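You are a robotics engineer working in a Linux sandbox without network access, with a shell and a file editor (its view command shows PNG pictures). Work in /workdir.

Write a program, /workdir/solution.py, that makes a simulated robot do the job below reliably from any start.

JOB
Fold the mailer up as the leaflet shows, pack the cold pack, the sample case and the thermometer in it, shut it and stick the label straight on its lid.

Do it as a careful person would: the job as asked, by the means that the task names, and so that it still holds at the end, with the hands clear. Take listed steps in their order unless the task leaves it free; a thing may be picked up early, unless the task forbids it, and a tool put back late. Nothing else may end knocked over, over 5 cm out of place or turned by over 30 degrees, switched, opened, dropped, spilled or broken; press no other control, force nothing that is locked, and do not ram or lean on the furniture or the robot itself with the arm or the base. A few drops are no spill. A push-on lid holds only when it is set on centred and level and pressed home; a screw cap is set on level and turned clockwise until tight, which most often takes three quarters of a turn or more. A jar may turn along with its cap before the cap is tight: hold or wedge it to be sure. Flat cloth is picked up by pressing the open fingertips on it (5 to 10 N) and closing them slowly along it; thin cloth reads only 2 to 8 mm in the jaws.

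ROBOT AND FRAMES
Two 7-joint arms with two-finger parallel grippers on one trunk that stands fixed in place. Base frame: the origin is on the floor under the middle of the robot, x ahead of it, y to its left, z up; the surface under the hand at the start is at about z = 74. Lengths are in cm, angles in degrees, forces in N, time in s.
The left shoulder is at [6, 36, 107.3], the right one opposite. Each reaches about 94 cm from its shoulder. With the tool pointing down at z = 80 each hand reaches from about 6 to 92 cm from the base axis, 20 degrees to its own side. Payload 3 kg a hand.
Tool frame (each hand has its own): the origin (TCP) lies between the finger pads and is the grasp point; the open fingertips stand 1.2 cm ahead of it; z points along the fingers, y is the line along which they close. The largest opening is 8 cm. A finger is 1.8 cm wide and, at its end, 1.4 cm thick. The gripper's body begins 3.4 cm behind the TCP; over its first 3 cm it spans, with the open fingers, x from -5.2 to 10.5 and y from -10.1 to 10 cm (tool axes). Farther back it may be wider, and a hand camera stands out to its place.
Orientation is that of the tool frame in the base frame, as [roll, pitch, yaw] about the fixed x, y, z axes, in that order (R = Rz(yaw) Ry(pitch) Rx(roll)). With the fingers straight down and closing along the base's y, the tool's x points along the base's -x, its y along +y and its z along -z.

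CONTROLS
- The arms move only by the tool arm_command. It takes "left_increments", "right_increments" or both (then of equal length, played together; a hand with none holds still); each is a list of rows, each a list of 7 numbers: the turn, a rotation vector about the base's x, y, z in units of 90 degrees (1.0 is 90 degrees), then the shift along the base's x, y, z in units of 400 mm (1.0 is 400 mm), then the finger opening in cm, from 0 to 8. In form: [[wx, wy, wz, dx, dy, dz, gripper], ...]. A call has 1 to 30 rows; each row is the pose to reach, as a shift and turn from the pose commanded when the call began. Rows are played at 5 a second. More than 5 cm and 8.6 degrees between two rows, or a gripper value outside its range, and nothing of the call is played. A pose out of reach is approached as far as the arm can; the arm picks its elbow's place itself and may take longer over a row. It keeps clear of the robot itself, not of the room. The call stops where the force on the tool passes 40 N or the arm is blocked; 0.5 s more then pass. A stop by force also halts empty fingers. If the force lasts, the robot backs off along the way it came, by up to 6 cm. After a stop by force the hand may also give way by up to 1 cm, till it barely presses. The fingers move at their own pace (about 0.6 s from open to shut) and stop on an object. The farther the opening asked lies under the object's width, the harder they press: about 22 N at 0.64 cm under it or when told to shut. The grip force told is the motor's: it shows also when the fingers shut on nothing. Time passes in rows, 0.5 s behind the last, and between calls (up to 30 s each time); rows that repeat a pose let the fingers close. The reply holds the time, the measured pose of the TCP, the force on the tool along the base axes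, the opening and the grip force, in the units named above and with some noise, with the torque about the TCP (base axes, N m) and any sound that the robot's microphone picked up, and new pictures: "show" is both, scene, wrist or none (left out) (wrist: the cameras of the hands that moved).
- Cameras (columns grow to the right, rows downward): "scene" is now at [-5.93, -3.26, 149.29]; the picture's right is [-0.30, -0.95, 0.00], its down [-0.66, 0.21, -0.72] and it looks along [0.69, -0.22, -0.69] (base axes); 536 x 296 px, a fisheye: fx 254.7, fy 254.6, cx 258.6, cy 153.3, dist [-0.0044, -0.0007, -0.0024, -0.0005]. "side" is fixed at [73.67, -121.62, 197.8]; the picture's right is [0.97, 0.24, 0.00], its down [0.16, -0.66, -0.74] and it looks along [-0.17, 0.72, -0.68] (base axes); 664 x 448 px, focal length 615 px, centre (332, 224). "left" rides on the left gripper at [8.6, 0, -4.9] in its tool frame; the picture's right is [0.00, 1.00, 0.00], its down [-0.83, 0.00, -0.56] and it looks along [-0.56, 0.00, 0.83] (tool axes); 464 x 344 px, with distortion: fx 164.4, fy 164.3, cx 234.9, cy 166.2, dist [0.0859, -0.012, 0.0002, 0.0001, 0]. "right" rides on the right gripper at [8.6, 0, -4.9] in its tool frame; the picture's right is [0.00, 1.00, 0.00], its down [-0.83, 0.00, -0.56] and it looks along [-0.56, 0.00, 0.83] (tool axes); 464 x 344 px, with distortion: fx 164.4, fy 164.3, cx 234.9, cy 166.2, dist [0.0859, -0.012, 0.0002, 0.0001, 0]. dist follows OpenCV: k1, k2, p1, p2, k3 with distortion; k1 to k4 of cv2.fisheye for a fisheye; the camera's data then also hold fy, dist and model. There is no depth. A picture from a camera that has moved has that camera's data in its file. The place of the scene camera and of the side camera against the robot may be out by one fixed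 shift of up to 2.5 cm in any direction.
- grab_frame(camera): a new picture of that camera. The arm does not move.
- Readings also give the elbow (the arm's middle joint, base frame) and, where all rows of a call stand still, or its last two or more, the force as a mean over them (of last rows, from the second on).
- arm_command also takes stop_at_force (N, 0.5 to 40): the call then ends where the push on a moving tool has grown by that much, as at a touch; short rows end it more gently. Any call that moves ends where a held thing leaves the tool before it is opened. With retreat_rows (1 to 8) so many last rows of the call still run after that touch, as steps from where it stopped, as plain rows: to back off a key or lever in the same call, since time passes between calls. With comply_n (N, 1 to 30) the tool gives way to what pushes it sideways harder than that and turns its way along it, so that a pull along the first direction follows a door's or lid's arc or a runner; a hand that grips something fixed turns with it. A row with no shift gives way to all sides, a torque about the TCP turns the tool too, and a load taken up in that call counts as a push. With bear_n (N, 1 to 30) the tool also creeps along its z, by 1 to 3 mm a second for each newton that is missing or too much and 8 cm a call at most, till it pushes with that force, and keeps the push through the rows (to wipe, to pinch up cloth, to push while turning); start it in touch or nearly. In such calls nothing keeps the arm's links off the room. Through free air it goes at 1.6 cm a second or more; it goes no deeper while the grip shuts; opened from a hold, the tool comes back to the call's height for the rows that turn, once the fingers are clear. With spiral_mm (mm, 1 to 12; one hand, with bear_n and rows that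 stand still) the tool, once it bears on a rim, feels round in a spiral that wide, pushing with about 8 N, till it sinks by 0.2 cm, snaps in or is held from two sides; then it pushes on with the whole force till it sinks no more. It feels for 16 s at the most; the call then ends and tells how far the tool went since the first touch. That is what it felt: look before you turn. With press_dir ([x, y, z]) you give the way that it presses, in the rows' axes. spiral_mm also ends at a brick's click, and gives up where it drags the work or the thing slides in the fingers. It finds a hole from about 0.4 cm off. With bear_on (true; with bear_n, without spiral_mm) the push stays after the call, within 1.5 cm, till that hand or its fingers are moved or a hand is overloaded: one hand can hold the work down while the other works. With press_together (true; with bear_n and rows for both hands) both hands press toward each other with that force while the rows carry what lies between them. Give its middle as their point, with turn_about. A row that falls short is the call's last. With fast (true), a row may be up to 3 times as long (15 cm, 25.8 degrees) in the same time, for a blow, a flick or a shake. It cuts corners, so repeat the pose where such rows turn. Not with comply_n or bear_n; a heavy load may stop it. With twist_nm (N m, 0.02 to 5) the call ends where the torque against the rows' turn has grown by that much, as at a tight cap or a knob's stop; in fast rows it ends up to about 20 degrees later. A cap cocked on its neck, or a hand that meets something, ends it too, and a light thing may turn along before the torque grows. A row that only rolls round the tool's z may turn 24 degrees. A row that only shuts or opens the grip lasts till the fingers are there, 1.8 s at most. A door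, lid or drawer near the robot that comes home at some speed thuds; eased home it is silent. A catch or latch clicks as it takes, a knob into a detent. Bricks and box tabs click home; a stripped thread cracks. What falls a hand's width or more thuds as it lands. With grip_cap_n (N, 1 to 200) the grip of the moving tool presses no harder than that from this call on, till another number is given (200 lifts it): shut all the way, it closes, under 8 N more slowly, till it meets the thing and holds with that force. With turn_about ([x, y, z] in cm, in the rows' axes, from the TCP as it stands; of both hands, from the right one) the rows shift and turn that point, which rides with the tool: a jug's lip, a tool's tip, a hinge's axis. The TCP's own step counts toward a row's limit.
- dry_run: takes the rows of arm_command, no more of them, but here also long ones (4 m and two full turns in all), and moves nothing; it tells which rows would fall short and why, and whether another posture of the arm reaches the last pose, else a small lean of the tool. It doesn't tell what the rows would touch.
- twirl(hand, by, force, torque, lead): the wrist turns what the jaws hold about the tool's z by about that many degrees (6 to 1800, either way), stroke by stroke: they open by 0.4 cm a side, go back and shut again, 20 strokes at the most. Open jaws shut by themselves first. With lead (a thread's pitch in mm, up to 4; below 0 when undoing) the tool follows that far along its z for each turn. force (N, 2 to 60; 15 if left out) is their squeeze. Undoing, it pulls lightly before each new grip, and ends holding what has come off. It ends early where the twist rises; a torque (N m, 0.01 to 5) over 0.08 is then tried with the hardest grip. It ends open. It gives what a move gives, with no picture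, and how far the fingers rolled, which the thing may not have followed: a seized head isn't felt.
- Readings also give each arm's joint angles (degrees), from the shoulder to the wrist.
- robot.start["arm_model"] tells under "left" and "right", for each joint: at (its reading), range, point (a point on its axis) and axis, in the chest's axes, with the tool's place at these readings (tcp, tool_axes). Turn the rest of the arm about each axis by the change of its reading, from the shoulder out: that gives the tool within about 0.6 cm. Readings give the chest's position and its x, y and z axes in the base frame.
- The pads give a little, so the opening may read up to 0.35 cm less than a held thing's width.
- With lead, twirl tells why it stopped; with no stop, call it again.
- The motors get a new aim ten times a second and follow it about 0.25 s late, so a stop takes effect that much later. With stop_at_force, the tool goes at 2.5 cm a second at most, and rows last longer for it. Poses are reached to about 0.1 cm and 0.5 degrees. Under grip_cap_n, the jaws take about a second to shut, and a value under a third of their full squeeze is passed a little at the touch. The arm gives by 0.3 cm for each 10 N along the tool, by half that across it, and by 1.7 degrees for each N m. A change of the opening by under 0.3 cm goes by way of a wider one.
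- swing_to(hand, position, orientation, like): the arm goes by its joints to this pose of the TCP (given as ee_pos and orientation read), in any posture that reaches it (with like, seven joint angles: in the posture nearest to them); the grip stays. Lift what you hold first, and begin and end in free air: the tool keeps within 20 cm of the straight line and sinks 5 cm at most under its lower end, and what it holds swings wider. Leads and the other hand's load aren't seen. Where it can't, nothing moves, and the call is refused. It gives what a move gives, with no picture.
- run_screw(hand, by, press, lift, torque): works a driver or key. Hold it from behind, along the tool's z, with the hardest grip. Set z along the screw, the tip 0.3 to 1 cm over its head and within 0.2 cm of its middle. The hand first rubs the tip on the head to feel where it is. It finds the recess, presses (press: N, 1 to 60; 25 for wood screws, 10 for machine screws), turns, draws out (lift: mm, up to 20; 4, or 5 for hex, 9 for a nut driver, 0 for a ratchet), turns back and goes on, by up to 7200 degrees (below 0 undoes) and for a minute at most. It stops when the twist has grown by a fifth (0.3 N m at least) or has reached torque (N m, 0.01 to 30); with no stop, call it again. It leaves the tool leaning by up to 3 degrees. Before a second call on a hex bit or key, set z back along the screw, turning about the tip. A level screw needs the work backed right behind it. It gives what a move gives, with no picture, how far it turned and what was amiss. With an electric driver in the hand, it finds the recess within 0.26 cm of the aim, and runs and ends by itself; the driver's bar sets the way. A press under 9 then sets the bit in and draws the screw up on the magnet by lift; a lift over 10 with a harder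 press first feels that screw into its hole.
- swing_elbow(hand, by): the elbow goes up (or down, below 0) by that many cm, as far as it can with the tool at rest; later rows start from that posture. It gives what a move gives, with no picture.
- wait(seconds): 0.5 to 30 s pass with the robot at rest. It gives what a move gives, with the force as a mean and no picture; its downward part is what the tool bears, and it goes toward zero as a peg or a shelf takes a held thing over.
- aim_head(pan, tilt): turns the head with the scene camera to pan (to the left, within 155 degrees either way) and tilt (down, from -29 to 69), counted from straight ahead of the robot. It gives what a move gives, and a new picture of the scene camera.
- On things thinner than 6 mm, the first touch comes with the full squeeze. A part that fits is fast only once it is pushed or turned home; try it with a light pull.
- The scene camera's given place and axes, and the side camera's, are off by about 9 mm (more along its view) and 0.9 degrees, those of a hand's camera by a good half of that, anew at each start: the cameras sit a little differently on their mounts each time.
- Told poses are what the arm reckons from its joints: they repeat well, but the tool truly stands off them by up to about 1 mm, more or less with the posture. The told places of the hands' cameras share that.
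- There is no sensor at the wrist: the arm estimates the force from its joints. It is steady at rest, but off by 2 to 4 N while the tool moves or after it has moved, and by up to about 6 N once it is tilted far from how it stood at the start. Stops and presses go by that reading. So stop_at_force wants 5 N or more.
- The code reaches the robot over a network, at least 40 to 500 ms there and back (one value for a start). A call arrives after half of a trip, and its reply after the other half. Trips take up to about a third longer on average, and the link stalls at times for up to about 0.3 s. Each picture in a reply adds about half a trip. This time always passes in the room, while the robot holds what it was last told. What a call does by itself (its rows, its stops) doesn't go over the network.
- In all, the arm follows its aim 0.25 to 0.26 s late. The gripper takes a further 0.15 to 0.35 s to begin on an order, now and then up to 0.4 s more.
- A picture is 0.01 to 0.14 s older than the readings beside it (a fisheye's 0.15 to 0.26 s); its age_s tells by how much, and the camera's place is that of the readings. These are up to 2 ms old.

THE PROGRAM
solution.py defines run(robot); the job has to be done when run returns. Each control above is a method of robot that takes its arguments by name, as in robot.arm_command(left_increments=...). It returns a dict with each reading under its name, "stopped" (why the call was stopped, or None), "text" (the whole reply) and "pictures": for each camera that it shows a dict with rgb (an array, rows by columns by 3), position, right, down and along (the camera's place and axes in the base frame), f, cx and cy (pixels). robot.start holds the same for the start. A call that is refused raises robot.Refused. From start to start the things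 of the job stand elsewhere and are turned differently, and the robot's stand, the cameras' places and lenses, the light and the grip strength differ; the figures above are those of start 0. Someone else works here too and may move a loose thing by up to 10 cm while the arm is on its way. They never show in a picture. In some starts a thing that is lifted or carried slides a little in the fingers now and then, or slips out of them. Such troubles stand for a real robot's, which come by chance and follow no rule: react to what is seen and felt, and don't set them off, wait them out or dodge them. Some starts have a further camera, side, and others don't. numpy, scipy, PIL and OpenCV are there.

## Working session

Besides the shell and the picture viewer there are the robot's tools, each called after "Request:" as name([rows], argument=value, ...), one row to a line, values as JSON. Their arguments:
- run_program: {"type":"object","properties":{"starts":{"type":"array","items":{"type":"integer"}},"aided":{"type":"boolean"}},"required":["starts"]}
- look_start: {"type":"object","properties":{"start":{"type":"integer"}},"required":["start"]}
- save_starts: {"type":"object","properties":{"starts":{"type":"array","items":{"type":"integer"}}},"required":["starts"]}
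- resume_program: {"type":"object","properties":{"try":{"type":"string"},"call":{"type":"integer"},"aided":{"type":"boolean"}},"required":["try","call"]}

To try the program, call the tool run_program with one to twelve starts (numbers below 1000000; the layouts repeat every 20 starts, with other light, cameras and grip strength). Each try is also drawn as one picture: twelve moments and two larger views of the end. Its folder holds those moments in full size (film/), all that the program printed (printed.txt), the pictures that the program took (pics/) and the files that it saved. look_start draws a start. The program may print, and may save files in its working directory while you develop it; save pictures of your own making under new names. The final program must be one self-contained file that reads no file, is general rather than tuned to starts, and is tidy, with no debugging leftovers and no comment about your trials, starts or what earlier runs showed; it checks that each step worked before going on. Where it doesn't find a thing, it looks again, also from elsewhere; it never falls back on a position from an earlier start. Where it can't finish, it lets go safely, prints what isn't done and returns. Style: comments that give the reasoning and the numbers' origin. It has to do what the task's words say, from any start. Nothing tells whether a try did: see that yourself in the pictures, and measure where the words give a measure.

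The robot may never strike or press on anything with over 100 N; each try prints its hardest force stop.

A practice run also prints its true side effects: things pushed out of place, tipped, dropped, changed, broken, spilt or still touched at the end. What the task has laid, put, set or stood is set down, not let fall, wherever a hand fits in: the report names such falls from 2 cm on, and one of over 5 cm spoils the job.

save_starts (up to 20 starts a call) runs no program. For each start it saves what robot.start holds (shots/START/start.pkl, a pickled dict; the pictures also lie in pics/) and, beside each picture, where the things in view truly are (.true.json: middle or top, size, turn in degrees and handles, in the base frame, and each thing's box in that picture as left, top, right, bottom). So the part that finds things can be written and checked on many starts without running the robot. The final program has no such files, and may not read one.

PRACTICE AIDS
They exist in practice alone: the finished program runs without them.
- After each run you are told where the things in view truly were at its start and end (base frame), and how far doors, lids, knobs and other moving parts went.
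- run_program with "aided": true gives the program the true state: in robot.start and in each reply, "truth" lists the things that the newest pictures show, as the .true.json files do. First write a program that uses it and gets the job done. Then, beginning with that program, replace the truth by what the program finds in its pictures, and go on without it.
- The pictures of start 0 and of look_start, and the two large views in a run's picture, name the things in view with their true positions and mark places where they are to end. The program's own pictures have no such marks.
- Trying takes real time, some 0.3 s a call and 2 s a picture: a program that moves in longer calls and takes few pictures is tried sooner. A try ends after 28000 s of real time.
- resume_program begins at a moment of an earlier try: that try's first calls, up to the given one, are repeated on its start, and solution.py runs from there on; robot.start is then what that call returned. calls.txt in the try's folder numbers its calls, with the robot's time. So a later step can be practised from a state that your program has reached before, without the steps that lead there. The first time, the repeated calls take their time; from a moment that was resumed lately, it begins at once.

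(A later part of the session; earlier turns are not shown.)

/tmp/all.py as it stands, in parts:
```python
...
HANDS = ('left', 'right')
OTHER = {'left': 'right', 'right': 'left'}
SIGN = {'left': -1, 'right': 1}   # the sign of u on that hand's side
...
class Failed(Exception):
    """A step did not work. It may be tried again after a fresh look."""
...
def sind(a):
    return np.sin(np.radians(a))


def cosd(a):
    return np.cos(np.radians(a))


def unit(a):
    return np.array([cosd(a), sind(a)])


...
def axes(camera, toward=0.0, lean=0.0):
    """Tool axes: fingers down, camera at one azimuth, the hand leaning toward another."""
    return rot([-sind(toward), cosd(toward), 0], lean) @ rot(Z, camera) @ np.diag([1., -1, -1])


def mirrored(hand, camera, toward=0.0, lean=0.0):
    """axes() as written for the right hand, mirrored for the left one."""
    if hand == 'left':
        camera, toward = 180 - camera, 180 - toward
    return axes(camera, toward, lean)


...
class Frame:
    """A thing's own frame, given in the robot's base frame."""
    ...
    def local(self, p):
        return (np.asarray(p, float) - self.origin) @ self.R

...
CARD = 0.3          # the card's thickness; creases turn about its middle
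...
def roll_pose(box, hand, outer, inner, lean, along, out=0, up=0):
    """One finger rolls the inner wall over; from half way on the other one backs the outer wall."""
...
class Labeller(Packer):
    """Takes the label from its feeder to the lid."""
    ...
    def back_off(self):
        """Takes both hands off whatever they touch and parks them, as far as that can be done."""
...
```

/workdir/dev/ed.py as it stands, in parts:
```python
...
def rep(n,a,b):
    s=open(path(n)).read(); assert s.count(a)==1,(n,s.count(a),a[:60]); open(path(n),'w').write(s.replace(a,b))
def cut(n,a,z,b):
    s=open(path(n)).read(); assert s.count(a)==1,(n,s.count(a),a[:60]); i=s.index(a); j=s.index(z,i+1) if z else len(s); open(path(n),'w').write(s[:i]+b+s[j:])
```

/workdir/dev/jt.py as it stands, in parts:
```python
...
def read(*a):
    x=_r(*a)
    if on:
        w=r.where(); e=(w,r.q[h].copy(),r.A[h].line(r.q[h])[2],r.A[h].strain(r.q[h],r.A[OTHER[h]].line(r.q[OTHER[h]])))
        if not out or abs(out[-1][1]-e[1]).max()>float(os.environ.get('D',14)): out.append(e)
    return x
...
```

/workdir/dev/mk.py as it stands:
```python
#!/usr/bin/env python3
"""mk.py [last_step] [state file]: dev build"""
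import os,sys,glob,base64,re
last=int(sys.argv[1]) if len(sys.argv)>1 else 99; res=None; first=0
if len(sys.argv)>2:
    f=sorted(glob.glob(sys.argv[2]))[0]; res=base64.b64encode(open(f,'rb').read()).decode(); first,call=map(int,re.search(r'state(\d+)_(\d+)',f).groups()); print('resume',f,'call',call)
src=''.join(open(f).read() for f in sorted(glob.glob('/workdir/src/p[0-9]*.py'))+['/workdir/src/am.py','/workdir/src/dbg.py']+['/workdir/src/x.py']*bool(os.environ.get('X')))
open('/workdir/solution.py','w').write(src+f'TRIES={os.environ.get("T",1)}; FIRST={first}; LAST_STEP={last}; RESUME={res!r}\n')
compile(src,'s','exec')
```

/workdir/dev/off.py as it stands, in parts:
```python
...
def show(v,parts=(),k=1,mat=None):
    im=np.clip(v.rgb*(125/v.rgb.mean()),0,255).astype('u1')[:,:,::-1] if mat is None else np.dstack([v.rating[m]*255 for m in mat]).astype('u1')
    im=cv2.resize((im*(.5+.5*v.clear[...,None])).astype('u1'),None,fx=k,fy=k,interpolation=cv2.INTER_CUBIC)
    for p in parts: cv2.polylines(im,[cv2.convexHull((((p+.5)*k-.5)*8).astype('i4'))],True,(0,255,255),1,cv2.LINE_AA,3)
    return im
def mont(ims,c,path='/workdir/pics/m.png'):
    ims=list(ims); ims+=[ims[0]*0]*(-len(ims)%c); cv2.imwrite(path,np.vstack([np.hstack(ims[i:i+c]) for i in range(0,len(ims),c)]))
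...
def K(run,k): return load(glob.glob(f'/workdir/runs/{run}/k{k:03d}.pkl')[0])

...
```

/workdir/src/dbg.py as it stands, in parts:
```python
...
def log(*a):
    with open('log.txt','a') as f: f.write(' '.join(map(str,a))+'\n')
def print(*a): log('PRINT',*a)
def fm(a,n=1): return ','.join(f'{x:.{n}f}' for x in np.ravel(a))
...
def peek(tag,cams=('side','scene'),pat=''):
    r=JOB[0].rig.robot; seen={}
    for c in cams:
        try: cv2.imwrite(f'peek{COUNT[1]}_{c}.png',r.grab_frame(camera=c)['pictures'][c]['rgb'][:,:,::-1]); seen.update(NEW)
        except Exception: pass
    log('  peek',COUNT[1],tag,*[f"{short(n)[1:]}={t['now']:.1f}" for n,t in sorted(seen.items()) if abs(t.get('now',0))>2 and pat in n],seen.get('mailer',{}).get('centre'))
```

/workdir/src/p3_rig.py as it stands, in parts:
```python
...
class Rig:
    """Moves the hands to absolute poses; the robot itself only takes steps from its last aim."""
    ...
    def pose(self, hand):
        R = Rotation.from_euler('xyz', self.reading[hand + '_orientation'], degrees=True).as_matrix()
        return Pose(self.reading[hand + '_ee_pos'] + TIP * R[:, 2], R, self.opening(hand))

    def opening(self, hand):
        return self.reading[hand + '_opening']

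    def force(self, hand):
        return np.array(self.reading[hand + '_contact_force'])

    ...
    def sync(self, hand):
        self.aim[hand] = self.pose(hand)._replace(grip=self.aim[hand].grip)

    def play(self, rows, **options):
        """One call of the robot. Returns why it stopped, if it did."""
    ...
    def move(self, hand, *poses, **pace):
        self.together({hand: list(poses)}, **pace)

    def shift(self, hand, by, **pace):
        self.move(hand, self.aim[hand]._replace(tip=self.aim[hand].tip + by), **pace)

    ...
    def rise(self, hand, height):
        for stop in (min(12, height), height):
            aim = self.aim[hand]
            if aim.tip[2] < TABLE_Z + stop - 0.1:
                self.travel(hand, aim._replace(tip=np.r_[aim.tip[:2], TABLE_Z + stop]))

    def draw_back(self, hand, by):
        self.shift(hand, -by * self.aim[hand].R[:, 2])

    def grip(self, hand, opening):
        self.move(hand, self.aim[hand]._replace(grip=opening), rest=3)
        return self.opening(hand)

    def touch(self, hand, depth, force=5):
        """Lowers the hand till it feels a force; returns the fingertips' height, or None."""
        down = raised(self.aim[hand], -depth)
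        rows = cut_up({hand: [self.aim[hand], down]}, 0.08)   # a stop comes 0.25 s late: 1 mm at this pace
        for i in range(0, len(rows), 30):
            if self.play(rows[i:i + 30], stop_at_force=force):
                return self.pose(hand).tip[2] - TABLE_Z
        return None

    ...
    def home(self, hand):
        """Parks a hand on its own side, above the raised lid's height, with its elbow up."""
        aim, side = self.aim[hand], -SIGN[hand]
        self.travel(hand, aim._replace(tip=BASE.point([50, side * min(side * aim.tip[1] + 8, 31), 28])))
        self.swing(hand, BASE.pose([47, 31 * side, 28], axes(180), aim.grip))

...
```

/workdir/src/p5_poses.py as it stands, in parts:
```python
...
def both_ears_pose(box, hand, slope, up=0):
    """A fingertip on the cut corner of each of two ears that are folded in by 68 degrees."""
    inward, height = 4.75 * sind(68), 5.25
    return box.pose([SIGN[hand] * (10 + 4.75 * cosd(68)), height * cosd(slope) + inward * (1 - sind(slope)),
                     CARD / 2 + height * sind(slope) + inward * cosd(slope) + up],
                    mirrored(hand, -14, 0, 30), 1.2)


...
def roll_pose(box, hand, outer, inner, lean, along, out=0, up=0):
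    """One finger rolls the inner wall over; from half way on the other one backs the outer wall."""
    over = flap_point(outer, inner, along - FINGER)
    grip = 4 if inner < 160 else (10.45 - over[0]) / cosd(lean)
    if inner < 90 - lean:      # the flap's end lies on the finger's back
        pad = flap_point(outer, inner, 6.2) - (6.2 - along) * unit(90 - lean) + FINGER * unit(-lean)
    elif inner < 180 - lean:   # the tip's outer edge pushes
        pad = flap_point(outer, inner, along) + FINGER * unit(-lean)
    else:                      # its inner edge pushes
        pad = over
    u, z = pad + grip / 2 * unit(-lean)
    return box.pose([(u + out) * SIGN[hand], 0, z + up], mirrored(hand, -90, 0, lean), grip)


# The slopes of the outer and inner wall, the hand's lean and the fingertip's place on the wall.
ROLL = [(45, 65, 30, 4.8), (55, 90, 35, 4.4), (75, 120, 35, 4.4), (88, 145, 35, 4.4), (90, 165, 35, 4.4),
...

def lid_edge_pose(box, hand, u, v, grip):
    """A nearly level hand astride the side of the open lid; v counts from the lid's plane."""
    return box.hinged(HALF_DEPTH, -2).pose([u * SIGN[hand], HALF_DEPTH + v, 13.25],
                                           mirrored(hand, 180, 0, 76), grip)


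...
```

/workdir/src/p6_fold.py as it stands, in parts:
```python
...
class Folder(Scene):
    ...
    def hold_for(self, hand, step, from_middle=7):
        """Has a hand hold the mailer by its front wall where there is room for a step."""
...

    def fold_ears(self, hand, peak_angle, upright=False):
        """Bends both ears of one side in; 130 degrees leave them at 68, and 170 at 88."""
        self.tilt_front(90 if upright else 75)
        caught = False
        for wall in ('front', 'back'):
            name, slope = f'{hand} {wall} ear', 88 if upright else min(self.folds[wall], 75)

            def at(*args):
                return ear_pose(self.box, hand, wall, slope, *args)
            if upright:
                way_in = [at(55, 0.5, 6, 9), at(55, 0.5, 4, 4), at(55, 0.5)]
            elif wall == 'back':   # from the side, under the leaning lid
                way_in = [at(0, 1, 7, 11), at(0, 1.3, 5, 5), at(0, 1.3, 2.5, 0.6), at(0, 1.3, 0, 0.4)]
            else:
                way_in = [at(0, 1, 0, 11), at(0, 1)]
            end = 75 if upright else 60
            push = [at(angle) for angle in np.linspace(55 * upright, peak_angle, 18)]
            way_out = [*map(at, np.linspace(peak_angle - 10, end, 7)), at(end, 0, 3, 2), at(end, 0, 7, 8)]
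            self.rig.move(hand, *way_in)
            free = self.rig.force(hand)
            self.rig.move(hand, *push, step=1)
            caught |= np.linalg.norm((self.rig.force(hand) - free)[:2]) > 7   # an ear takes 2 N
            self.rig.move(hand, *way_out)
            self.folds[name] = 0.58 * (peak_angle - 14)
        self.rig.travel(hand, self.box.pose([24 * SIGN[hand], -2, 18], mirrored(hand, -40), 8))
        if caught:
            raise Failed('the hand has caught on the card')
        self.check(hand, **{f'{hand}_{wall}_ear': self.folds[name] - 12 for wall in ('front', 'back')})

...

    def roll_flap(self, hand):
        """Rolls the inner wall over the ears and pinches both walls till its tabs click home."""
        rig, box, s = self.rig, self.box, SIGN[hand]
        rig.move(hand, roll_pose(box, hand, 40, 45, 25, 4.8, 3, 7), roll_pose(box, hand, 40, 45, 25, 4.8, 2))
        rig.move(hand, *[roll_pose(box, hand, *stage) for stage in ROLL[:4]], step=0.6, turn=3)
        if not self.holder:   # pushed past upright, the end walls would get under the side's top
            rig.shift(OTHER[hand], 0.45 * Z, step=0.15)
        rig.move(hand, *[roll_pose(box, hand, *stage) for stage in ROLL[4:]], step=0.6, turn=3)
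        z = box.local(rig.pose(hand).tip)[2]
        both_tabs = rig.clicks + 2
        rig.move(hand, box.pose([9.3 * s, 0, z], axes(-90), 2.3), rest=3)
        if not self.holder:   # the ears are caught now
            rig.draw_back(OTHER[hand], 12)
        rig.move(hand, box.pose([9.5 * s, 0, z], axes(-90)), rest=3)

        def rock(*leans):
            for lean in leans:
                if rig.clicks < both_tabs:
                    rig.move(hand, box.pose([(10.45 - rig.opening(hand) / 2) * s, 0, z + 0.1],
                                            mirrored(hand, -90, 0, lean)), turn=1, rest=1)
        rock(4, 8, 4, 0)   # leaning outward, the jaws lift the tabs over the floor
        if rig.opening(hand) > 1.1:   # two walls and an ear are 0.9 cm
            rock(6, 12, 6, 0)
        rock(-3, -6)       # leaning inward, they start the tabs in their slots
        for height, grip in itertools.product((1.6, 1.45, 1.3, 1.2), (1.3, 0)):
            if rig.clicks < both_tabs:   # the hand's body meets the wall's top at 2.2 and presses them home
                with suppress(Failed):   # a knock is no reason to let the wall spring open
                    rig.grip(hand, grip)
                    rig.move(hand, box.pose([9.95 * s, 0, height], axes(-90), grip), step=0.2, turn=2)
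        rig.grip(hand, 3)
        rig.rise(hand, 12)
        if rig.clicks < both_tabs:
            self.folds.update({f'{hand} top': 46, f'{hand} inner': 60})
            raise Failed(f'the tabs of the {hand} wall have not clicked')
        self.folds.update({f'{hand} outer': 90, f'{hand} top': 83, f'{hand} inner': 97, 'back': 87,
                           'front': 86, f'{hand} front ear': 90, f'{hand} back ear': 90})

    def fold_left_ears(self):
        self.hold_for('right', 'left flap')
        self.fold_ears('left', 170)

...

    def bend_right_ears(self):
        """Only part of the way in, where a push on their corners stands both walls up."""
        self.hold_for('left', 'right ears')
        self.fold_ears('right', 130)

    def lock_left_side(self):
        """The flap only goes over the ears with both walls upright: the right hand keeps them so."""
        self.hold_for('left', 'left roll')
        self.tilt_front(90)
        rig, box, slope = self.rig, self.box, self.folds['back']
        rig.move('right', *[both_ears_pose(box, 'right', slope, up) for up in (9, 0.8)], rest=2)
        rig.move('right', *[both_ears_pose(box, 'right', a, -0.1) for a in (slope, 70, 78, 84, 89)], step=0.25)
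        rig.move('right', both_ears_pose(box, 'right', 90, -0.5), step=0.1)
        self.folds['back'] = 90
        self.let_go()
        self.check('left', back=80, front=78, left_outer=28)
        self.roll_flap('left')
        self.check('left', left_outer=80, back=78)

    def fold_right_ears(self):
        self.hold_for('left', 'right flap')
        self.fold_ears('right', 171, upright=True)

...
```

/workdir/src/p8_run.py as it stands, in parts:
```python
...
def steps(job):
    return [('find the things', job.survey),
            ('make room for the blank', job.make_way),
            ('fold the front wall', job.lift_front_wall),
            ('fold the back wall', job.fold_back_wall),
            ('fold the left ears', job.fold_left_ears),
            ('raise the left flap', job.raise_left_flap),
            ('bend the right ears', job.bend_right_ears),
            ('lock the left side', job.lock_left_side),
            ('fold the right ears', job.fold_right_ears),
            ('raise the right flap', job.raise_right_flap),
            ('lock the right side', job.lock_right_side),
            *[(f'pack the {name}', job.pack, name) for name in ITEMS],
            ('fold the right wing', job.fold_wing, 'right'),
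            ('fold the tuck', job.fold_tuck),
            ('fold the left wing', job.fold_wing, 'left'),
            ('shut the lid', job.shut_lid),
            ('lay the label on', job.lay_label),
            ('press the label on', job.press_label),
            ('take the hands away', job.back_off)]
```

```bash
cd /workdir; cat > dev/e.py <<'E'
from ed import *
cut('p6',"        rock(-3, -6) ","        rig.grip(hand, 3)\n        rig.rise(hand, 12)",'''        for squeeze in (6, 4, 9):   # squeezed much harder, the inner wall can't slide down over the ears
            if rig.clicks < both_tabs:
                rig.grip(hand, 1.3)
                rig.move(hand, box.pose([9.95 * s, 0, 2.4], axes(-90), 1.3), step=0.2, turn=2)
                rig.squeeze(hand, squeeze)
            for height in (1.7, 1.4, 1.2, 1, 0.8):   # the hand's body meets the wall's top at 2.2
                if rig.clicks < both_tabs and rig.force(hand)[2] < 28:
                    with suppress(Failed):   # a knock is no reason to let the wall spring open
                        rig.move(hand, box.pose([9.95 * s, 0, height], axes(-90)), step=0.1)
        rig.move(hand, box.pose([9.95 * s, 0, max(2.4, box.local(rig.aim[hand].tip)[2])], axes(-90), 1.3), step=0.4)
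        rig.squeeze(hand, 200, 1.3)
''')
rep('p3','''    def touch(self, hand''','''    def squeeze(self, hand, force, opening=0):
        """Sets the grip's greatest force from now on, and works the fingers with it."""
        self.play([{hand: self.aim[hand]._replace(grip=opening)}] * 7, grip_cap_n=force)

    def touch(self, hand''')
E
cd dev; cat ed.py; python3 e.py; cd ..; sed -n '/def rock/,/def fold_left_ears/p' src/p6_fold.py
```

```text
"""ed.rep(file, old, new) / ed.cut(file, start, end, new) with checks"""
import glob
def path(n): return glob.glob(f'/workdir/src/{n}*.py')[0]
def rep(n,a,b):
    s=open(path(n)).read(); assert s.count(a)==1,(n,s.count(a),a[:60]); open(path(n),'w').write(s.replace(a,b))
def cut(n,a,z,b):
    s=open(path(n)).read(); assert s.count(a)==1,(n,s.count(a),a[:60]); i=s.index(a); j=s.index(z,i+1) if z else len(s); open(path(n),'w').write(s[:i]+b+s[j:])
        def rock(*leans):
            for lean in leans:
                if rig.clicks < both_tabs:
                    rig.move(hand, box.pose([(10.45 - rig.opening(hand) / 2) * s, 0, z + 0.1],
                                            mirrored(hand, -90, 0, lean)), turn=1, rest=1)
        rock(4, 8, 4, 0)   # leaning outward, the jaws lift the tabs over the floor
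        if rig.opening(hand) > 1.1:   # two walls and an ear are 0.9 cm
            rock(6, 12, 6, 0)
        for squeeze in (6, 4, 9):   # squeezed much harder, the inner wall can't slide down over the ears
            if rig.clicks < both_tabs:
                rig.grip(hand, 1.3)
                rig.move(hand, box.pose([9.95 * s, 0, 2.4], axes(-90), 1.3), step=0.2, turn=2)
                rig.squeeze(hand, squeeze)
            for height in (1.7, 1.4, 1.2, 1, 0.8):   # the hand's body meets the wall's top at 2.2
                if rig.clicks < both_tabs and rig.force(hand)[2] < 28:
                    with suppress(Failed):   # a knock is no reason to let the wall spring open
                        rig.move(hand, box.pose([9.95 * s, 0, height], axes(-90)), step=0.1)
        rig.move(hand, box.pose([9.95 * s, 0, max(2.4, box.local(rig.aim[hand].tip)[2])], axes(-90), 1.3), step=0.4)
        rig.squeeze(hand, 200, 1.3)
        rig.grip(hand, 3)
        rig.rise(hand, 12)
        if rig.clicks < both_tabs:
            self.folds.update({f'{hand} top': 46, f'{hand} inner': 60})
            raise Failed(f'the tabs of the {hand} wall have not clicked')
        self.folds.update({f'{hand} outer': 90, f'{hand} top': 83, f'{hand} inner': 97, 'back': 87,
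                           'front': 86, f'{hand} front ear': 90, f'{hand} back ear': 90})

    def fold_left_ears(self):
```

```bash
cd /workdir; cat > dev/e.py <<'E'
from ed import *
cut('p6',"    def roll_flap(self, hand):","    def fold_left_ears",'''    def roll_flap(self, hand):
        """Rolls the inner wall over the ears and works it down till its tabs click home."""
        rig, both_tabs = self.rig, self.rig.clicks + 2

        def roll(stages, **pace):
            rig.move(hand, *[roll_pose(self.box, hand, *stage) for stage in stages], **pace)
        stages = ROLL_AGAIN if self.folds[hand + ' inner'] > 40 else ROLL
        roll(stages[:2])
        roll(stages[2:], step=0.6, turn=3)
        if not self.holder:   # pushed past upright, the end walls would get under the side's top
            rig.shift(OTHER[hand], 0.45 * Z, step=0.15)
        roll(ROLL_DOWN[2 * (stages is ROLL_AGAIN):], step=0.6, turn=3)
        try:
            self.seat_tabs(hand, both_tabs)
        finally:
            rig.squeeze(hand, 200, 3)
            if rig.clicks < both_tabs:   # a loose flap wedges itself in the jaws: lead it back out
                self.folds.update({f'{hand} outer': 45, f'{hand} top': 50, f'{hand} inner': 60})
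                roll(ROLL_DOWN[:1:-1] + ROLL_AGAIN[::-1], step=1, turn=4)
        if rig.clicks < both_tabs:
            raise Failed(f'the tabs of the {hand} wall have not clicked')
        rig.rise(hand, 12)
        self.folds.update({f'{hand} outer': 90, f'{hand} top': 83, f'{hand} inner': 97, 'back': 87,
                           'front': 86, f'{hand} front ear': 90, f'{hand} back ear': 90})

    def seat_tabs(self, hand, clicks):
        """Pinches both walls of a side together and presses on their top, till so many clicks."""
        rig, box, s = self.rig, self.box, SIGN[hand]
        z = box.local(rig.pose(hand).tip)[2]
        rig.move(hand, box.pose([9.3 * s, 0, z], axes(-90), 2.3), rest=3)
        if not self.holder:   # the ears are caught now
            rig.draw_back(OTHER[hand], 12)
        rig.move(hand, box.pose([9.5 * s, 0, z], axes(-90)), rest=3)

        def rock(*leans):
            for lean in leans:
                if rig.clicks < clicks:
                    rig.move(hand, box.pose([(10.45 - rig.opening(hand) / 2) * s, 0, z + 0.1],
                                            mirrored(hand, -90, 0, lean)), turn=1, rest=1)
        rock(4, 8, 4, 0)   # leaning outward, the jaws lift the tabs over the floor
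        if rig.opening(hand) > 1.1:   # two walls and an ear are 0.9 cm
            rock(6, 12, 6, 0)
        for squeeze in (6, 4, 9):   # squeezed much harder, the inner wall can't slide down the ears
            if rig.clicks < clicks:
                rig.grip(hand, 1.3)
                rig.move(hand, box.pose([9.95 * s, 0, 2.4], axes(-90), 1.3), step=0.2, turn=2)
                rig.squeeze(hand, squeeze)
            for height in (1.7, 1.4, 1.2, 1, 0.8):   # the hand's body meets the wall's top at 2.2
                if rig.clicks < clicks and rig.force(hand)[2] < 28:
                    with suppress(Failed):   # a knock is no reason to let the wall spring open
                        rig.move(hand, box.pose([9.95 * s, 0, height], axes(-90)), step=0.1)

''')
rep('p5',"""    grip = 4 if inner < 160 else (10.45 - over[0]) / cosd(lean)
""","""    grip = 4 if inner < 160 else (CARD / 2 + ([10.3, CARD / 2] - over) @ unit(outer - 90)) / sind(outer + lean)
""")
cut('p5',"# The slopes of the outer and inner wall, the hand's lean","\n\ndef lid_edge_pose",'''# Stages for roll_pose(): up to the ears' top, for a new flap and for one that has sprung back; then down.
ROLL = [(40, 45, 25, 4.8, 3, 7), (40, 45, 25, 4.8, 2), (45, 65, 30, 4.8), (55, 90, 35, 4.4), (75, 120, 35, 4.4),
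        (88, 145, 35, 4.4)]
ROLL_AGAIN = [(36, 160, 38, 7, 6, 8), (36, 160, 38, 7, 0.5, 0.6), (45, 160, 38, 6), (70, 180, 35, 4.4)]
ROLL_DOWN = [(90, 165, 35, 4.4), (90, 180, 35, 4.4), (90, 200, 28, 4.4), (90, 215, 12, 5), (90, 225, 4, 5.5),
             (90, 238, 0, 5.7)]
''')
E
cd dev; python3 e.py; cd ..; cat > src/x.py <<'E'
def run(robot):
    job=Labeller(Rig(robot)); rig=job.rig; box=job.box=Frame(48,-1,-90); h='left'; s=-1
    for g in HANDS: rig.sync(g)
    rig.aim[h]=box.pose([-(10.45-0.45),0,3.25],mirrored(h,-90,0,-6)); rig.aim['right']=rig.aim['right']._replace(grip=1.2)
    P=lambda t: peek(f'{t} z{rig.pose(h).tip[2]-74:.2f} f{fm(rig.force(h),0)} o{rig.opening(h)} g{rig.reading[h+"_grip_force"]} c{rig.clicks}',('right','side'),'wall')
    job.holder=None; job.folds.update({'back':70,'front':70,'left outer':45,'left top':50,'left inner':60})
    rig.squeeze(h,200,3)
    for st in ROLL_DOWN[:1:-1] + ROLL_AGAIN[::-1]:
        rig.move(h,roll_pose(box,h,*st),step=1,turn=4)
        if st[0]<90: P(str(st))
    job.back_off(); P('off')
    job.lock_left_side(); P('end')
E
X=1 dev/mk.py 7 'runs/075_start40/state7_2*'
```

```text
resume runs/075_start40/state7_265.pkl call 265
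```

Request:
resume_program(try="075_start40", call=294, aided=true)

```text
start 40: the program crashed; ended at 584 s after 55 calls; force stops 0; side effects: send box right back ear is still touched; picture: runs/078_start40/film.png
truly, at the start (base frame, cm): mailer middle [49.9, 4.4, 74.1], turned 162.0 degrees; cold pack middle [59.8, 40.0, 74.9], turned -135.0 degrees; mailer inside top [49.7, 4.0, 74.3], turned 162.0 degrees; sample case middle [45.7, 44.7, 75.0], turned -59.0 degrees; thermometer middle [53.7, 23.0, 74.8], turned 170.0 degrees; label middle [50.3, -37.3, 81.5], turned -69.0 degrees; mailer back wall middle [46.9, -4.7, 74.1], turned to -0.0 degrees (shut 90.0, open 0.0); mailer right back ear middle [34.7, -0.6, 74.1], turned to 0.0 degrees (shut 90.0, open 0.0); mailer right front ear middle [40.5, 17.3, 74.1], turned to -0.0 degrees (shut 90.0, open 0.0); mailer right lid wing middle [33.0, -10.2, 74.1], turned to 0.0 degrees (shut 90.0, open 0.0); mailer lid middle [44.1, -13.6, 74.1], turned to 0.0 degrees (shut 90.0, open 0.0); mailer right outer wall middle [37.0, 8.6, 74.1], turned to 0.0 degrees (shut 90.0, open 0.0); mailer right wall top middle [33.7, 9.6, 74.1], turned to 0.0 degrees (shut 90.0, open 0.0); mailer front wall middle [52.8, 13.5, 74.1], turned to 0.0 degrees (shut 90.0, open 0.0); mailer tuck flap middle [41.3, -22.2, 74.1], turned to -0.0 degrees (shut 90.0, open 0.0); mailer right inner wall middle [30.4, 10.7, 74.1], turned to 0.0 degrees (shut 90.0, open 0.0)
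truly, at the end (base frame, cm): mailer middle [48.7, 1.2, 74.2], turned -91.0 degrees; cold pack middle [59.8, 40.0, 74.9], turned -135.0 degrees; mailer inside top [49.1, 1.2, 74.3], turned -91.0 degrees; sample case middle [45.7, 44.7, 75.0], turned -59.0 degrees; thermometer middle [60.9, 28.7, 74.8], turned 170.0 degrees; label middle [50.3, -37.3, 81.5], turned -69.0 degrees; mailer right back ear middle [52.2, -10.1, 77.1], turned to 63.9 degrees (shut 90.0, open 0.0); mailer right front ear middle [42.7, -10.3, 77.9], turned to 53.5 degrees (shut 90.0, open 0.0); mailer right outer wall middle [48.4, -12.3, 74.2], turned to 0.5 degrees (shut 90.0, open 0.0); mailer right wall top middle [48.3, -15.7, 74.2], turned to 0.0 degrees (shut 90.0, open 0.0); mailer right lid wing middle [54.4, -10.5, 86.8], turned to 0.3 degrees (shut 90.0, open 0.0); mailer right inner wall middle [48.2, -19.2, 74.2], turned to -0.0 degrees (shut 90.0, open 0.0); mailer back wall middle [55.0, 1.1, 77.3], turned to 92.1 degrees (shut 90.0, open 0.0); mailer front wall middle [40.9, 1.4, 76.9], turned to 61.8 degrees (shut 90.0, open 0.0); mailer lid middle [54.7, 1.0, 86.7], turned to -0.3 degrees (shut 90.0, open 0.0); mailer left lid wing middle [55.0, 12.6, 86.9], turned to 0.3 degrees (shut 90.0, open 0.0)
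truly, parts that move: mailer back wall turns from 90 (shut) to 0 (open) degrees: -0 at the start, -0 to 92.1 on the way, 92.1 at the end; mailer right back ear turns from 90 (shut) to 0 (open) degrees: 0 at the start, 0 to 66.6 on the way, 63.9 at the end; mailer right front ear turns from 90 (shut) to 0 (open) degrees: -0 at the start, -0 to 62.9 on the way, 53.5 at the end; mailer right lid wing turns from 90 (shut) to 0 (open) degrees: 0 at the start, 0 to 0.4 on the way, 0.3 at the end; mailer lid turns from 90 (shut) to 0 (open) degrees: 0 at the start, -0.8 to 0 on the way, -0.3 at the end; mailer right outer wall turns from 90 (shut) to 0 (open) degrees: 0 at the start, 0 to 0.5 on the way, 0.5 at the end; mailer right wall top turns from 90 (shut) to 0 (open) degrees: 0 at the start, 0 to 0 on the way, 0 at the end; mailer front wall turns from 90 (shut) to 0 (open) degrees: 0 at the start, 0 to 89.4 on the way, 61.8 at the end
Traceback (most recent call last):
  File "solution.py", line 2035, in run
    job.lock_left_side(); P('end')
    ~~~~~~~~~~~~~~~~~~^^
  File "solution.py", line 1471, in lock_left_side
    self.check('left', back=80, front=78, left_outer=28)
    ~~~~~~~~~~^^^^^^^^^^^^^^^^^^^^^^^^^^^^^^^^^^^^^^^^^^
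  File "solution.py", line 1157, in check
    raise Failed(f'the {name} panel stands at {self.folds[name]:.0f} degrees only')
<run_path>.Failed: the front panel stands at 62 degrees only
```

```bash
cd /workdir; cat $(ls -d runs/* | tail -1)/log.txt | cut -c1-200
```

```text
  peek 273 (70, 180, 35, 4.4) z5.77 f-0,1,0 o3.68 g0.1 c0 BW=76.6 FW=76.6 LIW=56.6 LOW=82.6 LWT=49.2 [48.0, -0.6, 74.1]
  peek 276 (45, 160, 38, 6) z5.52 f-1,-2,3 o4.99 g0.3 c0 BW=75.1 FW=75.1 LIW=56.4 LOW=74.7 LWT=47.0 [48.1, 0.7, 74.1]
  peek 279 (36, 160, 38, 7, 0.5, 0.6) z5.44 f-1,-2,1 o5.7 g0.3 c0 BW=74.2 FW=74.4 LIW=56.7 LOW=72.1 LWT=46.3 [48.1, 1.0, 74.1]
  peek 282 (36, 160, 38, 7, 6, 8) z12.81 f-1,-0,-1 o5.7 g0.0 c0 LIW=56.2 LOW=50.5 LWT=47.0 [48.1, 1.0, 74.1]
  peek 297 off z28.01 f-1,-2,-1 o8.0 g0.1 c0 LIW=56.2 LOW=50.5 LWT=47.0 [48.1, 1.0, 74.1]
  k27r 0.97 48,1,-91 err -0.0,-0.1,-0.3 F=63/62 B=65/63 LFE=89/81 LBE=90/85 LO=47/50 LT=50/47 LI=60/56 RFE=67/63
  k28r 0.95 48,1,-91 err -0.1,-0.1,-0.2
  k29r 0.94 48,1,-92 err 0.0,-0.1,-0.7 F=68/68
  k30l 0.96 49,1,-91 err -0.0,-0.0,-0.5 F=62/62 B=94/92 LO=47 RFE=66/54 RBE=67/64
```

```bash
cd /workdir; cat dev/off.py; ls runs/078_start40 runs/078_start40/film; tail -22 runs/078_start40/trace.txt | cut -c1-170
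```

```text
"""offline helpers"""
import sys,pickle,glob,os,time; os.environ['OMP_NUM_THREADS']=os.environ['OPENBLAS_NUM_THREADS']='1'
SRC=''.join(open(f).read() for f in sorted(glob.glob('/workdir/src/p[0-9]*.py'))); open('/tmp/all.py','w').write(SRC); exec(compile(SRC,'/tmp/all.py','exec'))
exec(open('/workdir/src/am.py').read())
def fm(a,n=1): return ','.join(f'{x:.{n}f}' for x in np.ravel(a))
class Dummy: pass
def load(path,mount=None,cast=None):
    r=pickle.load(open(path,'rb')); d=Dummy(); r.setdefault('arm_model',AM); d.start=r; g=Rig(d)
    g.mount=mount or r.get('mount',g.mount); g.cast=cast or r.get('cast',g.cast)
    v=View(r['pictures'][r['hand']],r['hand'],g); v.T={t['name']:t for t in r['truth']}; v.rig=g; v.r=r
    return v
def tf(v,n='mailer',z=74): t=v.T[n]; return Frame(*t['centre'][:2],t['yaw'],z)
def show(v,parts=(),k=1,mat=None):
    im=np.clip(v.rgb*(125/v.rgb.mean()),0,255).astype('u1')[:,:,::-1] if mat is None else np.dstack([v.rating[m]*255 for m in mat]).astype('u1')
    im=cv2.resize((im*(.5+.5*v.clear[...,None])).astype('u1'),None,fx=k,fy=k,interpolation=cv2.INTER_CUBIC)
    for p in parts: cv2.polylines(im,[cv2.convexHull((((p+.5)*k-.5)*8).astype('i4'))],True,(0,255,255),1,cv2.LINE_AA,3)
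    return im
def mont(ims,c,path='/workdir/pics/m.png'):
    ims=list(ims); ims+=[ims[0]*0]*(-len(ims)%c); cv2.imwrite(path,np.vstack([np.hstack(ims[i:i+c]) for i in range(0,len(ims),c)]))
def job(v):
    d=dict(v.r['state']); j=Labeller(v.rig)
    for k in('count','mount','cast','aim'): d.pop(k)
    j.items={n:Frame(*p) for n,p in d.pop('items').items()}
    for k in('box','label'): d[k]=d[k] and Frame(*d[k])
    vars(j).update(d); return j
def K(run,k): return load(glob.glob(f'/workdir/runs/{run}/k{k:03d}.pkl')[0])

def moves(p):
    f=open(glob.glob(f'/workdir/runs/{p}/moves.pkl')[0],'rb'); out=[]
    while True:
        try: out.append(pickle.load(f))
        except EOFError: return out
runs/078_start40:
calls.txt
film
film.png
k027.pkl
k028.pkl
k029.pkl
k030.pkl
log.txt
moves.pkl
peek271_right.png
peek272_side.png
peek274_right.png
peek275_side.png
peek277_right.png
peek278_side.png
peek280_right.png
peek281_side.png
peek295_right.png
peek296_side.png
pics
printed.txt
solution.py
trace.txt

runs/078_start40/film:
00_509s.png
01_509s.png
02_536s.png
03_536s.png
04_536s.png
05_536s.png
06_564s.png
07_564s.png
08_564s.png
09_564s.png
10_584s.png
11_584s.png
293 back_off:1873 l:47.94,22.34,97.00 f0,2,-2 o8.0 q3,148,54,50,-32 r:47.04,-31.01,103.15 f0,1,-0 o4.26 q2,146,1,54,6
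294 back_off:1874 l:50.12,30.37,103.03 f0,-1,0 o8.0 q-4,141,43,63,-30 r:47.02,-31.00,103.15 f1,-0,2 o4.26 q2,146,1,54,6
295 back_off:1874 l:47.00,30.99,103.21 f-1,-2,-1 o8.0 q2,146,1,54,6 r:47.02,-31.00,103.16 f-0,0,1 o4.26 q2,146,1,54,6
298 hold_for:1236 take_front:1188 l:39.18,6.16,91.13 f-2,-1,-2 o8.0 q-1,155,2,18,-50 r:47.01,-31.01,103.15 f2,-1,1 o4.26 q2,146,1,54,6
299 approach:1161 watch:1141 l:39.19,6.19,91.15 f-1,1,-2 o8.0 q-1,155,2,18,-50 r:44.65,-19.95,99.16 f1,-0,1 o8.0 q-7,156,14,34,-56
301 take_front:1190 approach:1164 l:39.87,8.19,85.18 f-3,0,2 o8.0 q-1,157,4,4,-56 r:44.63,-19.97,99.18 f1,-0,2 o8.0 q-7,156,14,34,-56
302 approach:1165 watch:1141 l:39.87,8.24,85.17 f-3,-0,1 o8.0 q-1,157,4,4,-56 r:44.00,-18.12,99.07 f1,-0,3 o8.0 q-5,156,15,33,-53
304 hold_for:1236 take_front:1197 l:38.77,8.62,84.04 f-0,-1,0 o8.0 q-25,161,7,-6,-55 r:44.00,-18.11,99.09 f1,1,0 o8.0 q-5,156,15,33,-54
305 hold_for:1236 take_front:1197 l:39.49,8.33,78.38 f-3,0,-1 o4.29 q-21,158,3,-23,-47 r:43.99,-18.11,99.09 f1,0,2 o8.0 q-5,156,15,33,-54
306 hold_for:1236 take_front:1198 l:39.51,8.23,78.37 f-2,-0,-2 o0.99 q-21,158,3,-23,-47 r:44.00,-18.10,99.09 f0,-0,2 o8.0 q-5,156,15,33,-54
307 take_front:1206 pinch:1171 l:39.54,8.22,78.54 f-0,-1,6 o0.26 q-21,158,3,-24,-47 r:43.99,-18.11,99.09 f1,1,1 o8.0 q-5,156,15,33,-54
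308 take_front:1206 pinch:1172 l:39.97,8.26,78.57 f-3,-0,0 o0.26 q-21,157,2,-23,-47 r:44.00,-18.11,99.09 f1,1,0 o8.0 q-5,156,15,33,-54
310 lock_left_side:1464 tilt_front:1219 l:41.84,8.17,79.17 f-1,-0,5 o0.29 q21,148,-11,7,-49 r:43.99,-18.11,99.10 f1,0,2 o8.0 q-5,156,15,33,-54
311 lock_left_side:1466 l:41.88,8.22,79.10 f-2,1,3 o0.26 q22,148,-11,8,-50 r:50.70,-11.52,82.66 f-0,0,2 o1.22 q-10,135,73,31,-114
312 lock_left_side:1467 l:41.80,8.24,78.92 f-0,1,4 o0.29 q23,148,-10,8,-50 r:47.97,-11.50,80.62 f2,0,7 o1.18 q-7,138,80,28,-120
313 lock_left_side:1468 l:41.79,8.23,78.92 f0,1,2 o0.29 q23,148,-10,8,-50 r:47.74,-11.54,80.08 f-2,-0,8 o1.18 q-7,138,81,28,-121
314 lock_left_side:1470 let_go:1212 l:41.77,8.23,78.82 f0,2,-2 o3.97 q23,148,-10,8,-51 r:47.78,-11.47,80.05 f-1,-1,6 o1.22 q-7,138,81,28,-121
315 lock_left_side:1470 let_go:1213 l:41.82,9.11,84.75 f-0,0,-2 o3.97 q37,150,2,17,-59 r:47.79,-11.42,80.03 f1,1,6 o1.22 q-7,138,81,28,-121
316 lock_left_side:1470 let_go:1214 l:41.75,9.09,87.18 f-1,0,-1 o3.97 q42,151,9,21,-64 r:47.78,-11.45,80.03 f0,0,5 o1.22 q-7,138,81,28,-121
317 lock_left_side:1470 let_go:1214 l:41.81,9.08,91.12 f-2,-1,-0 o3.97 q43,150,18,29,-70 r:47.78,-11.46,80.00 f1,2,3 o1.22 q-7,138,81,28,-121
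318 check:1154 watch:1141 l:44.55,19.89,99.13 f-0,0,0 o3.97 q-1,156,18,34,-58 r:47.77,-11.43,80.01 f-1,1,4 o1.22 q-7,138,81,28,-121
319 check:1154 watch:1141 l:44.56,19.88,99.12 f-1,0,0 o7.97 q-1,156,18,34,-58 r:47.77,-11.44,80.01 f-1,1,5 o1.22 q-7,138,81,28,-121
```

```bash
cd /workdir; cat > dev/v.py <<'E'
from off import *
ims=[show(K('078*',30),k=3)[150:800,350:1100]]
import re
for r in ('075_start41','075_start42','075_start40'):
    L=open(f'/workdir/runs/{r}/log.txt').read()
    i=L.find('== 7'); seg=L[i:i+900]; print(seg[:600])
    k=[int(m.group(1)) for m in re.finditer(r'k(\d+)l .*F=\d+/\d+ B=',seg)][0]
    ims.append(show(K(r,k),k=3)[150:800,350:1100])
mont(ims,2)
E
cd dev; python3 v.py
```

```text
== 7 lock the left side call 251 t=400
  k29r 0.99 48,1,-89 err -0.2,-0.0,0.5
  k30l 0.96 48,1,-90 err -0.2,-0.0,0.4 F=95/91 B=86/86 LO=43 RBE=67/68
   TEXT 283 lock_left_side:1403 roll_flap:1369 heard: click, click
  k31l 0.95 48,1,-89 err -0.2,-0.0,-0.0 B=84 LO=86 LT=83/80
== 8 fold the right ears call 289 t=472
  k32r 0.98 48,1,-89 err -0.1,-0.1,-0.3 F=85/84 LFE=90/90 LO=92/90 LI=97/99
  k33r 0.97 48,1,-89 err -0.0,-0.1,-0.4 B=83/84
  k34r 1.00 43,4,-90 err -0.0,-0.1,0.2 F=90/89
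   TEXT 332 fold_right_ears:1408 fold_ears:1312 stopped in row 18 (left hand): the arm was blocked (arm near the 
== 7 lock the left side call 218 t=455
  k26r 1.00 48,-3,-90 err -0.1,0.2,-0.1
  k27l 0.99 48,-3,-90 err -0.1,0.1,0.0 F=93/91 B=90/90 LO=44 RBE=67/67
   TEXT 250 lock_left_side:1403 roll_flap:1369 heard: click, click
  k28l 0.99 48,-3,-90 err -0.4,0.2,0.1 B=84 LO=86 LT=83/81
== 8 fold the right ears call 256 t=544
  k29r 1.00 48,-3,-90 err -0.1,0.2,-0.1 F=86/84 LO=90/90 LI=97/98
  k30r 1.00 48,-3,-90 err -0.1,0.2,-0.0 B=83/84
  k31r 0.99 48,8,-91 err 0.2,0.2,-0.9 F=90/89
   TEXT 299 fold_right_ears:1408 fold_ears:1312 stopped in row 18 (left hand): the arm was blocked (arm near the other arm);
== 7 lock the left side call 265 t=451
  k27r 0.97 48,-1,-91 err 0.0,0.1,-0.6
  k28l 0.96 48,-1,-90 err 0.0,-0.1,-0.1 F=93/91 B=90/91 LO=43 RBE=67/64
   TEXT 301 lock_left_side:1403 roll_flap:1369 stopped in row 1 (left hand): the force on the tool passed its limit at 40 N (the readings are from after the stop); the commanded pose is now the measured one
   TEXT 304 lock_left_side:1403 roll_flap:1369 stopped in row 2 (left hand): the force on the tool passed its limit at 40 N (the readings are from after the stop); the commanded pose is now the measured one
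FAIL Failed('the tabs of the left wa
```

View /workdir/pics/m.png

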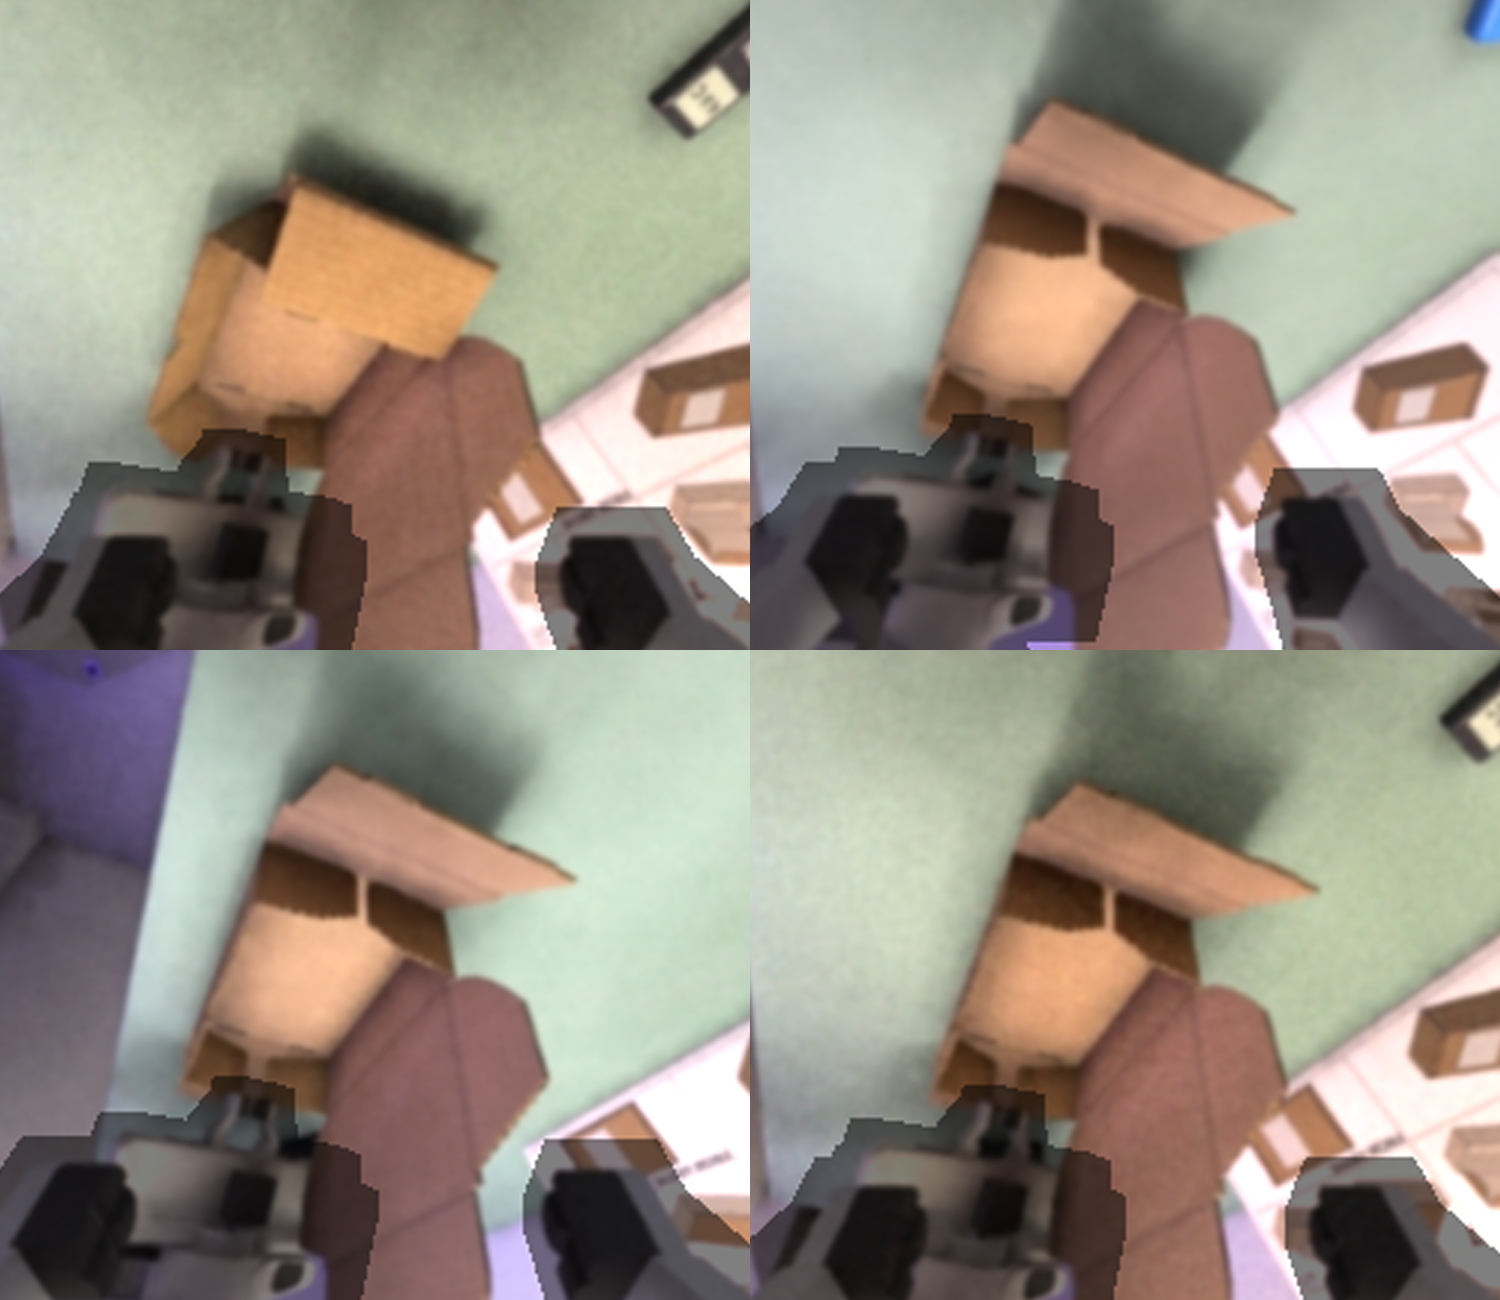

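```bash
cd /workdir; cat > dev/e.py <<'E'
from ed import *
rep('p5',"[SIGN[hand] * (10 + 4.75 * cosd(68)), height","[12 * SIGN[hand], height")
rep('p5',"two ears that are folded in by 68 degrees.","two ears that are folded in by about 70 degrees.")
rep('p6',"def fold_ears(self, hand, peak_angle, upright=False):","def fold_ears(self, hand, peaks, upright=False):")
rep('p6',"""        for wall in ('front', 'back'):
            name, slope""","""        for wall, peak_angle in zip(('front', 'back'), peaks):
            name, slope""")
rep('p6',"self.fold_ears('left', 170)","self.fold_ears('left', (170, 170))")
rep('p6',"self.fold_ears('right', 171, upright=True)","self.fold_ears('right', (171, 171), upright=True)")
cut('p6',"    def bend_right_ears(self):","        self.hold_for('left', 'left roll')",'''    def lock_left_side(self):
        """The flap only goes over the ears with both walls upright: the right hand keeps them so."""
        self.hold_for('left', 'right ears')
        self.fold_ears('right', (139, 130))   # part of the way in, where it can push on both corners
''')
rep('p8',"""            ('bend the right ears', job.bend_right_ears),
""","")
E
cd dev; python3 e.py; cd ..; cat dev/mk.py; X=1 dev/mk.py 7 'runs/075_start40/state7_2*'
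```

```text
#!/usr/bin/env python3
"""mk.py [last_step] [state file]: dev build"""
import os,sys,glob,base64,re
last=int(sys.argv[1]) if len(sys.argv)>1 else 99; res=None; first=0
if len(sys.argv)>2:
    f=sorted(glob.glob(sys.argv[2]))[0]; res=base64.b64encode(open(f,'rb').read()).decode(); first,call=map(int,re.search(r'state(\d+)_(\d+)',f).groups()); print('resume',f,'call',call)
src=''.join(open(f).read() for f in sorted(glob.glob('/workdir/src/p[0-9]*.py'))+['/workdir/src/am.py','/workdir/src/dbg.py']+['/workdir/src/x.py']*bool(os.environ.get('X')))
open('/workdir/solution.py','w').write(src+f'TRIES={os.environ.get("T",1)}; FIRST={first}; LAST_STEP={last}; RESUME={res!r}\n')
compile(src,'s','exec')
resume runs/075_start40/state7_265.pkl call 265
```

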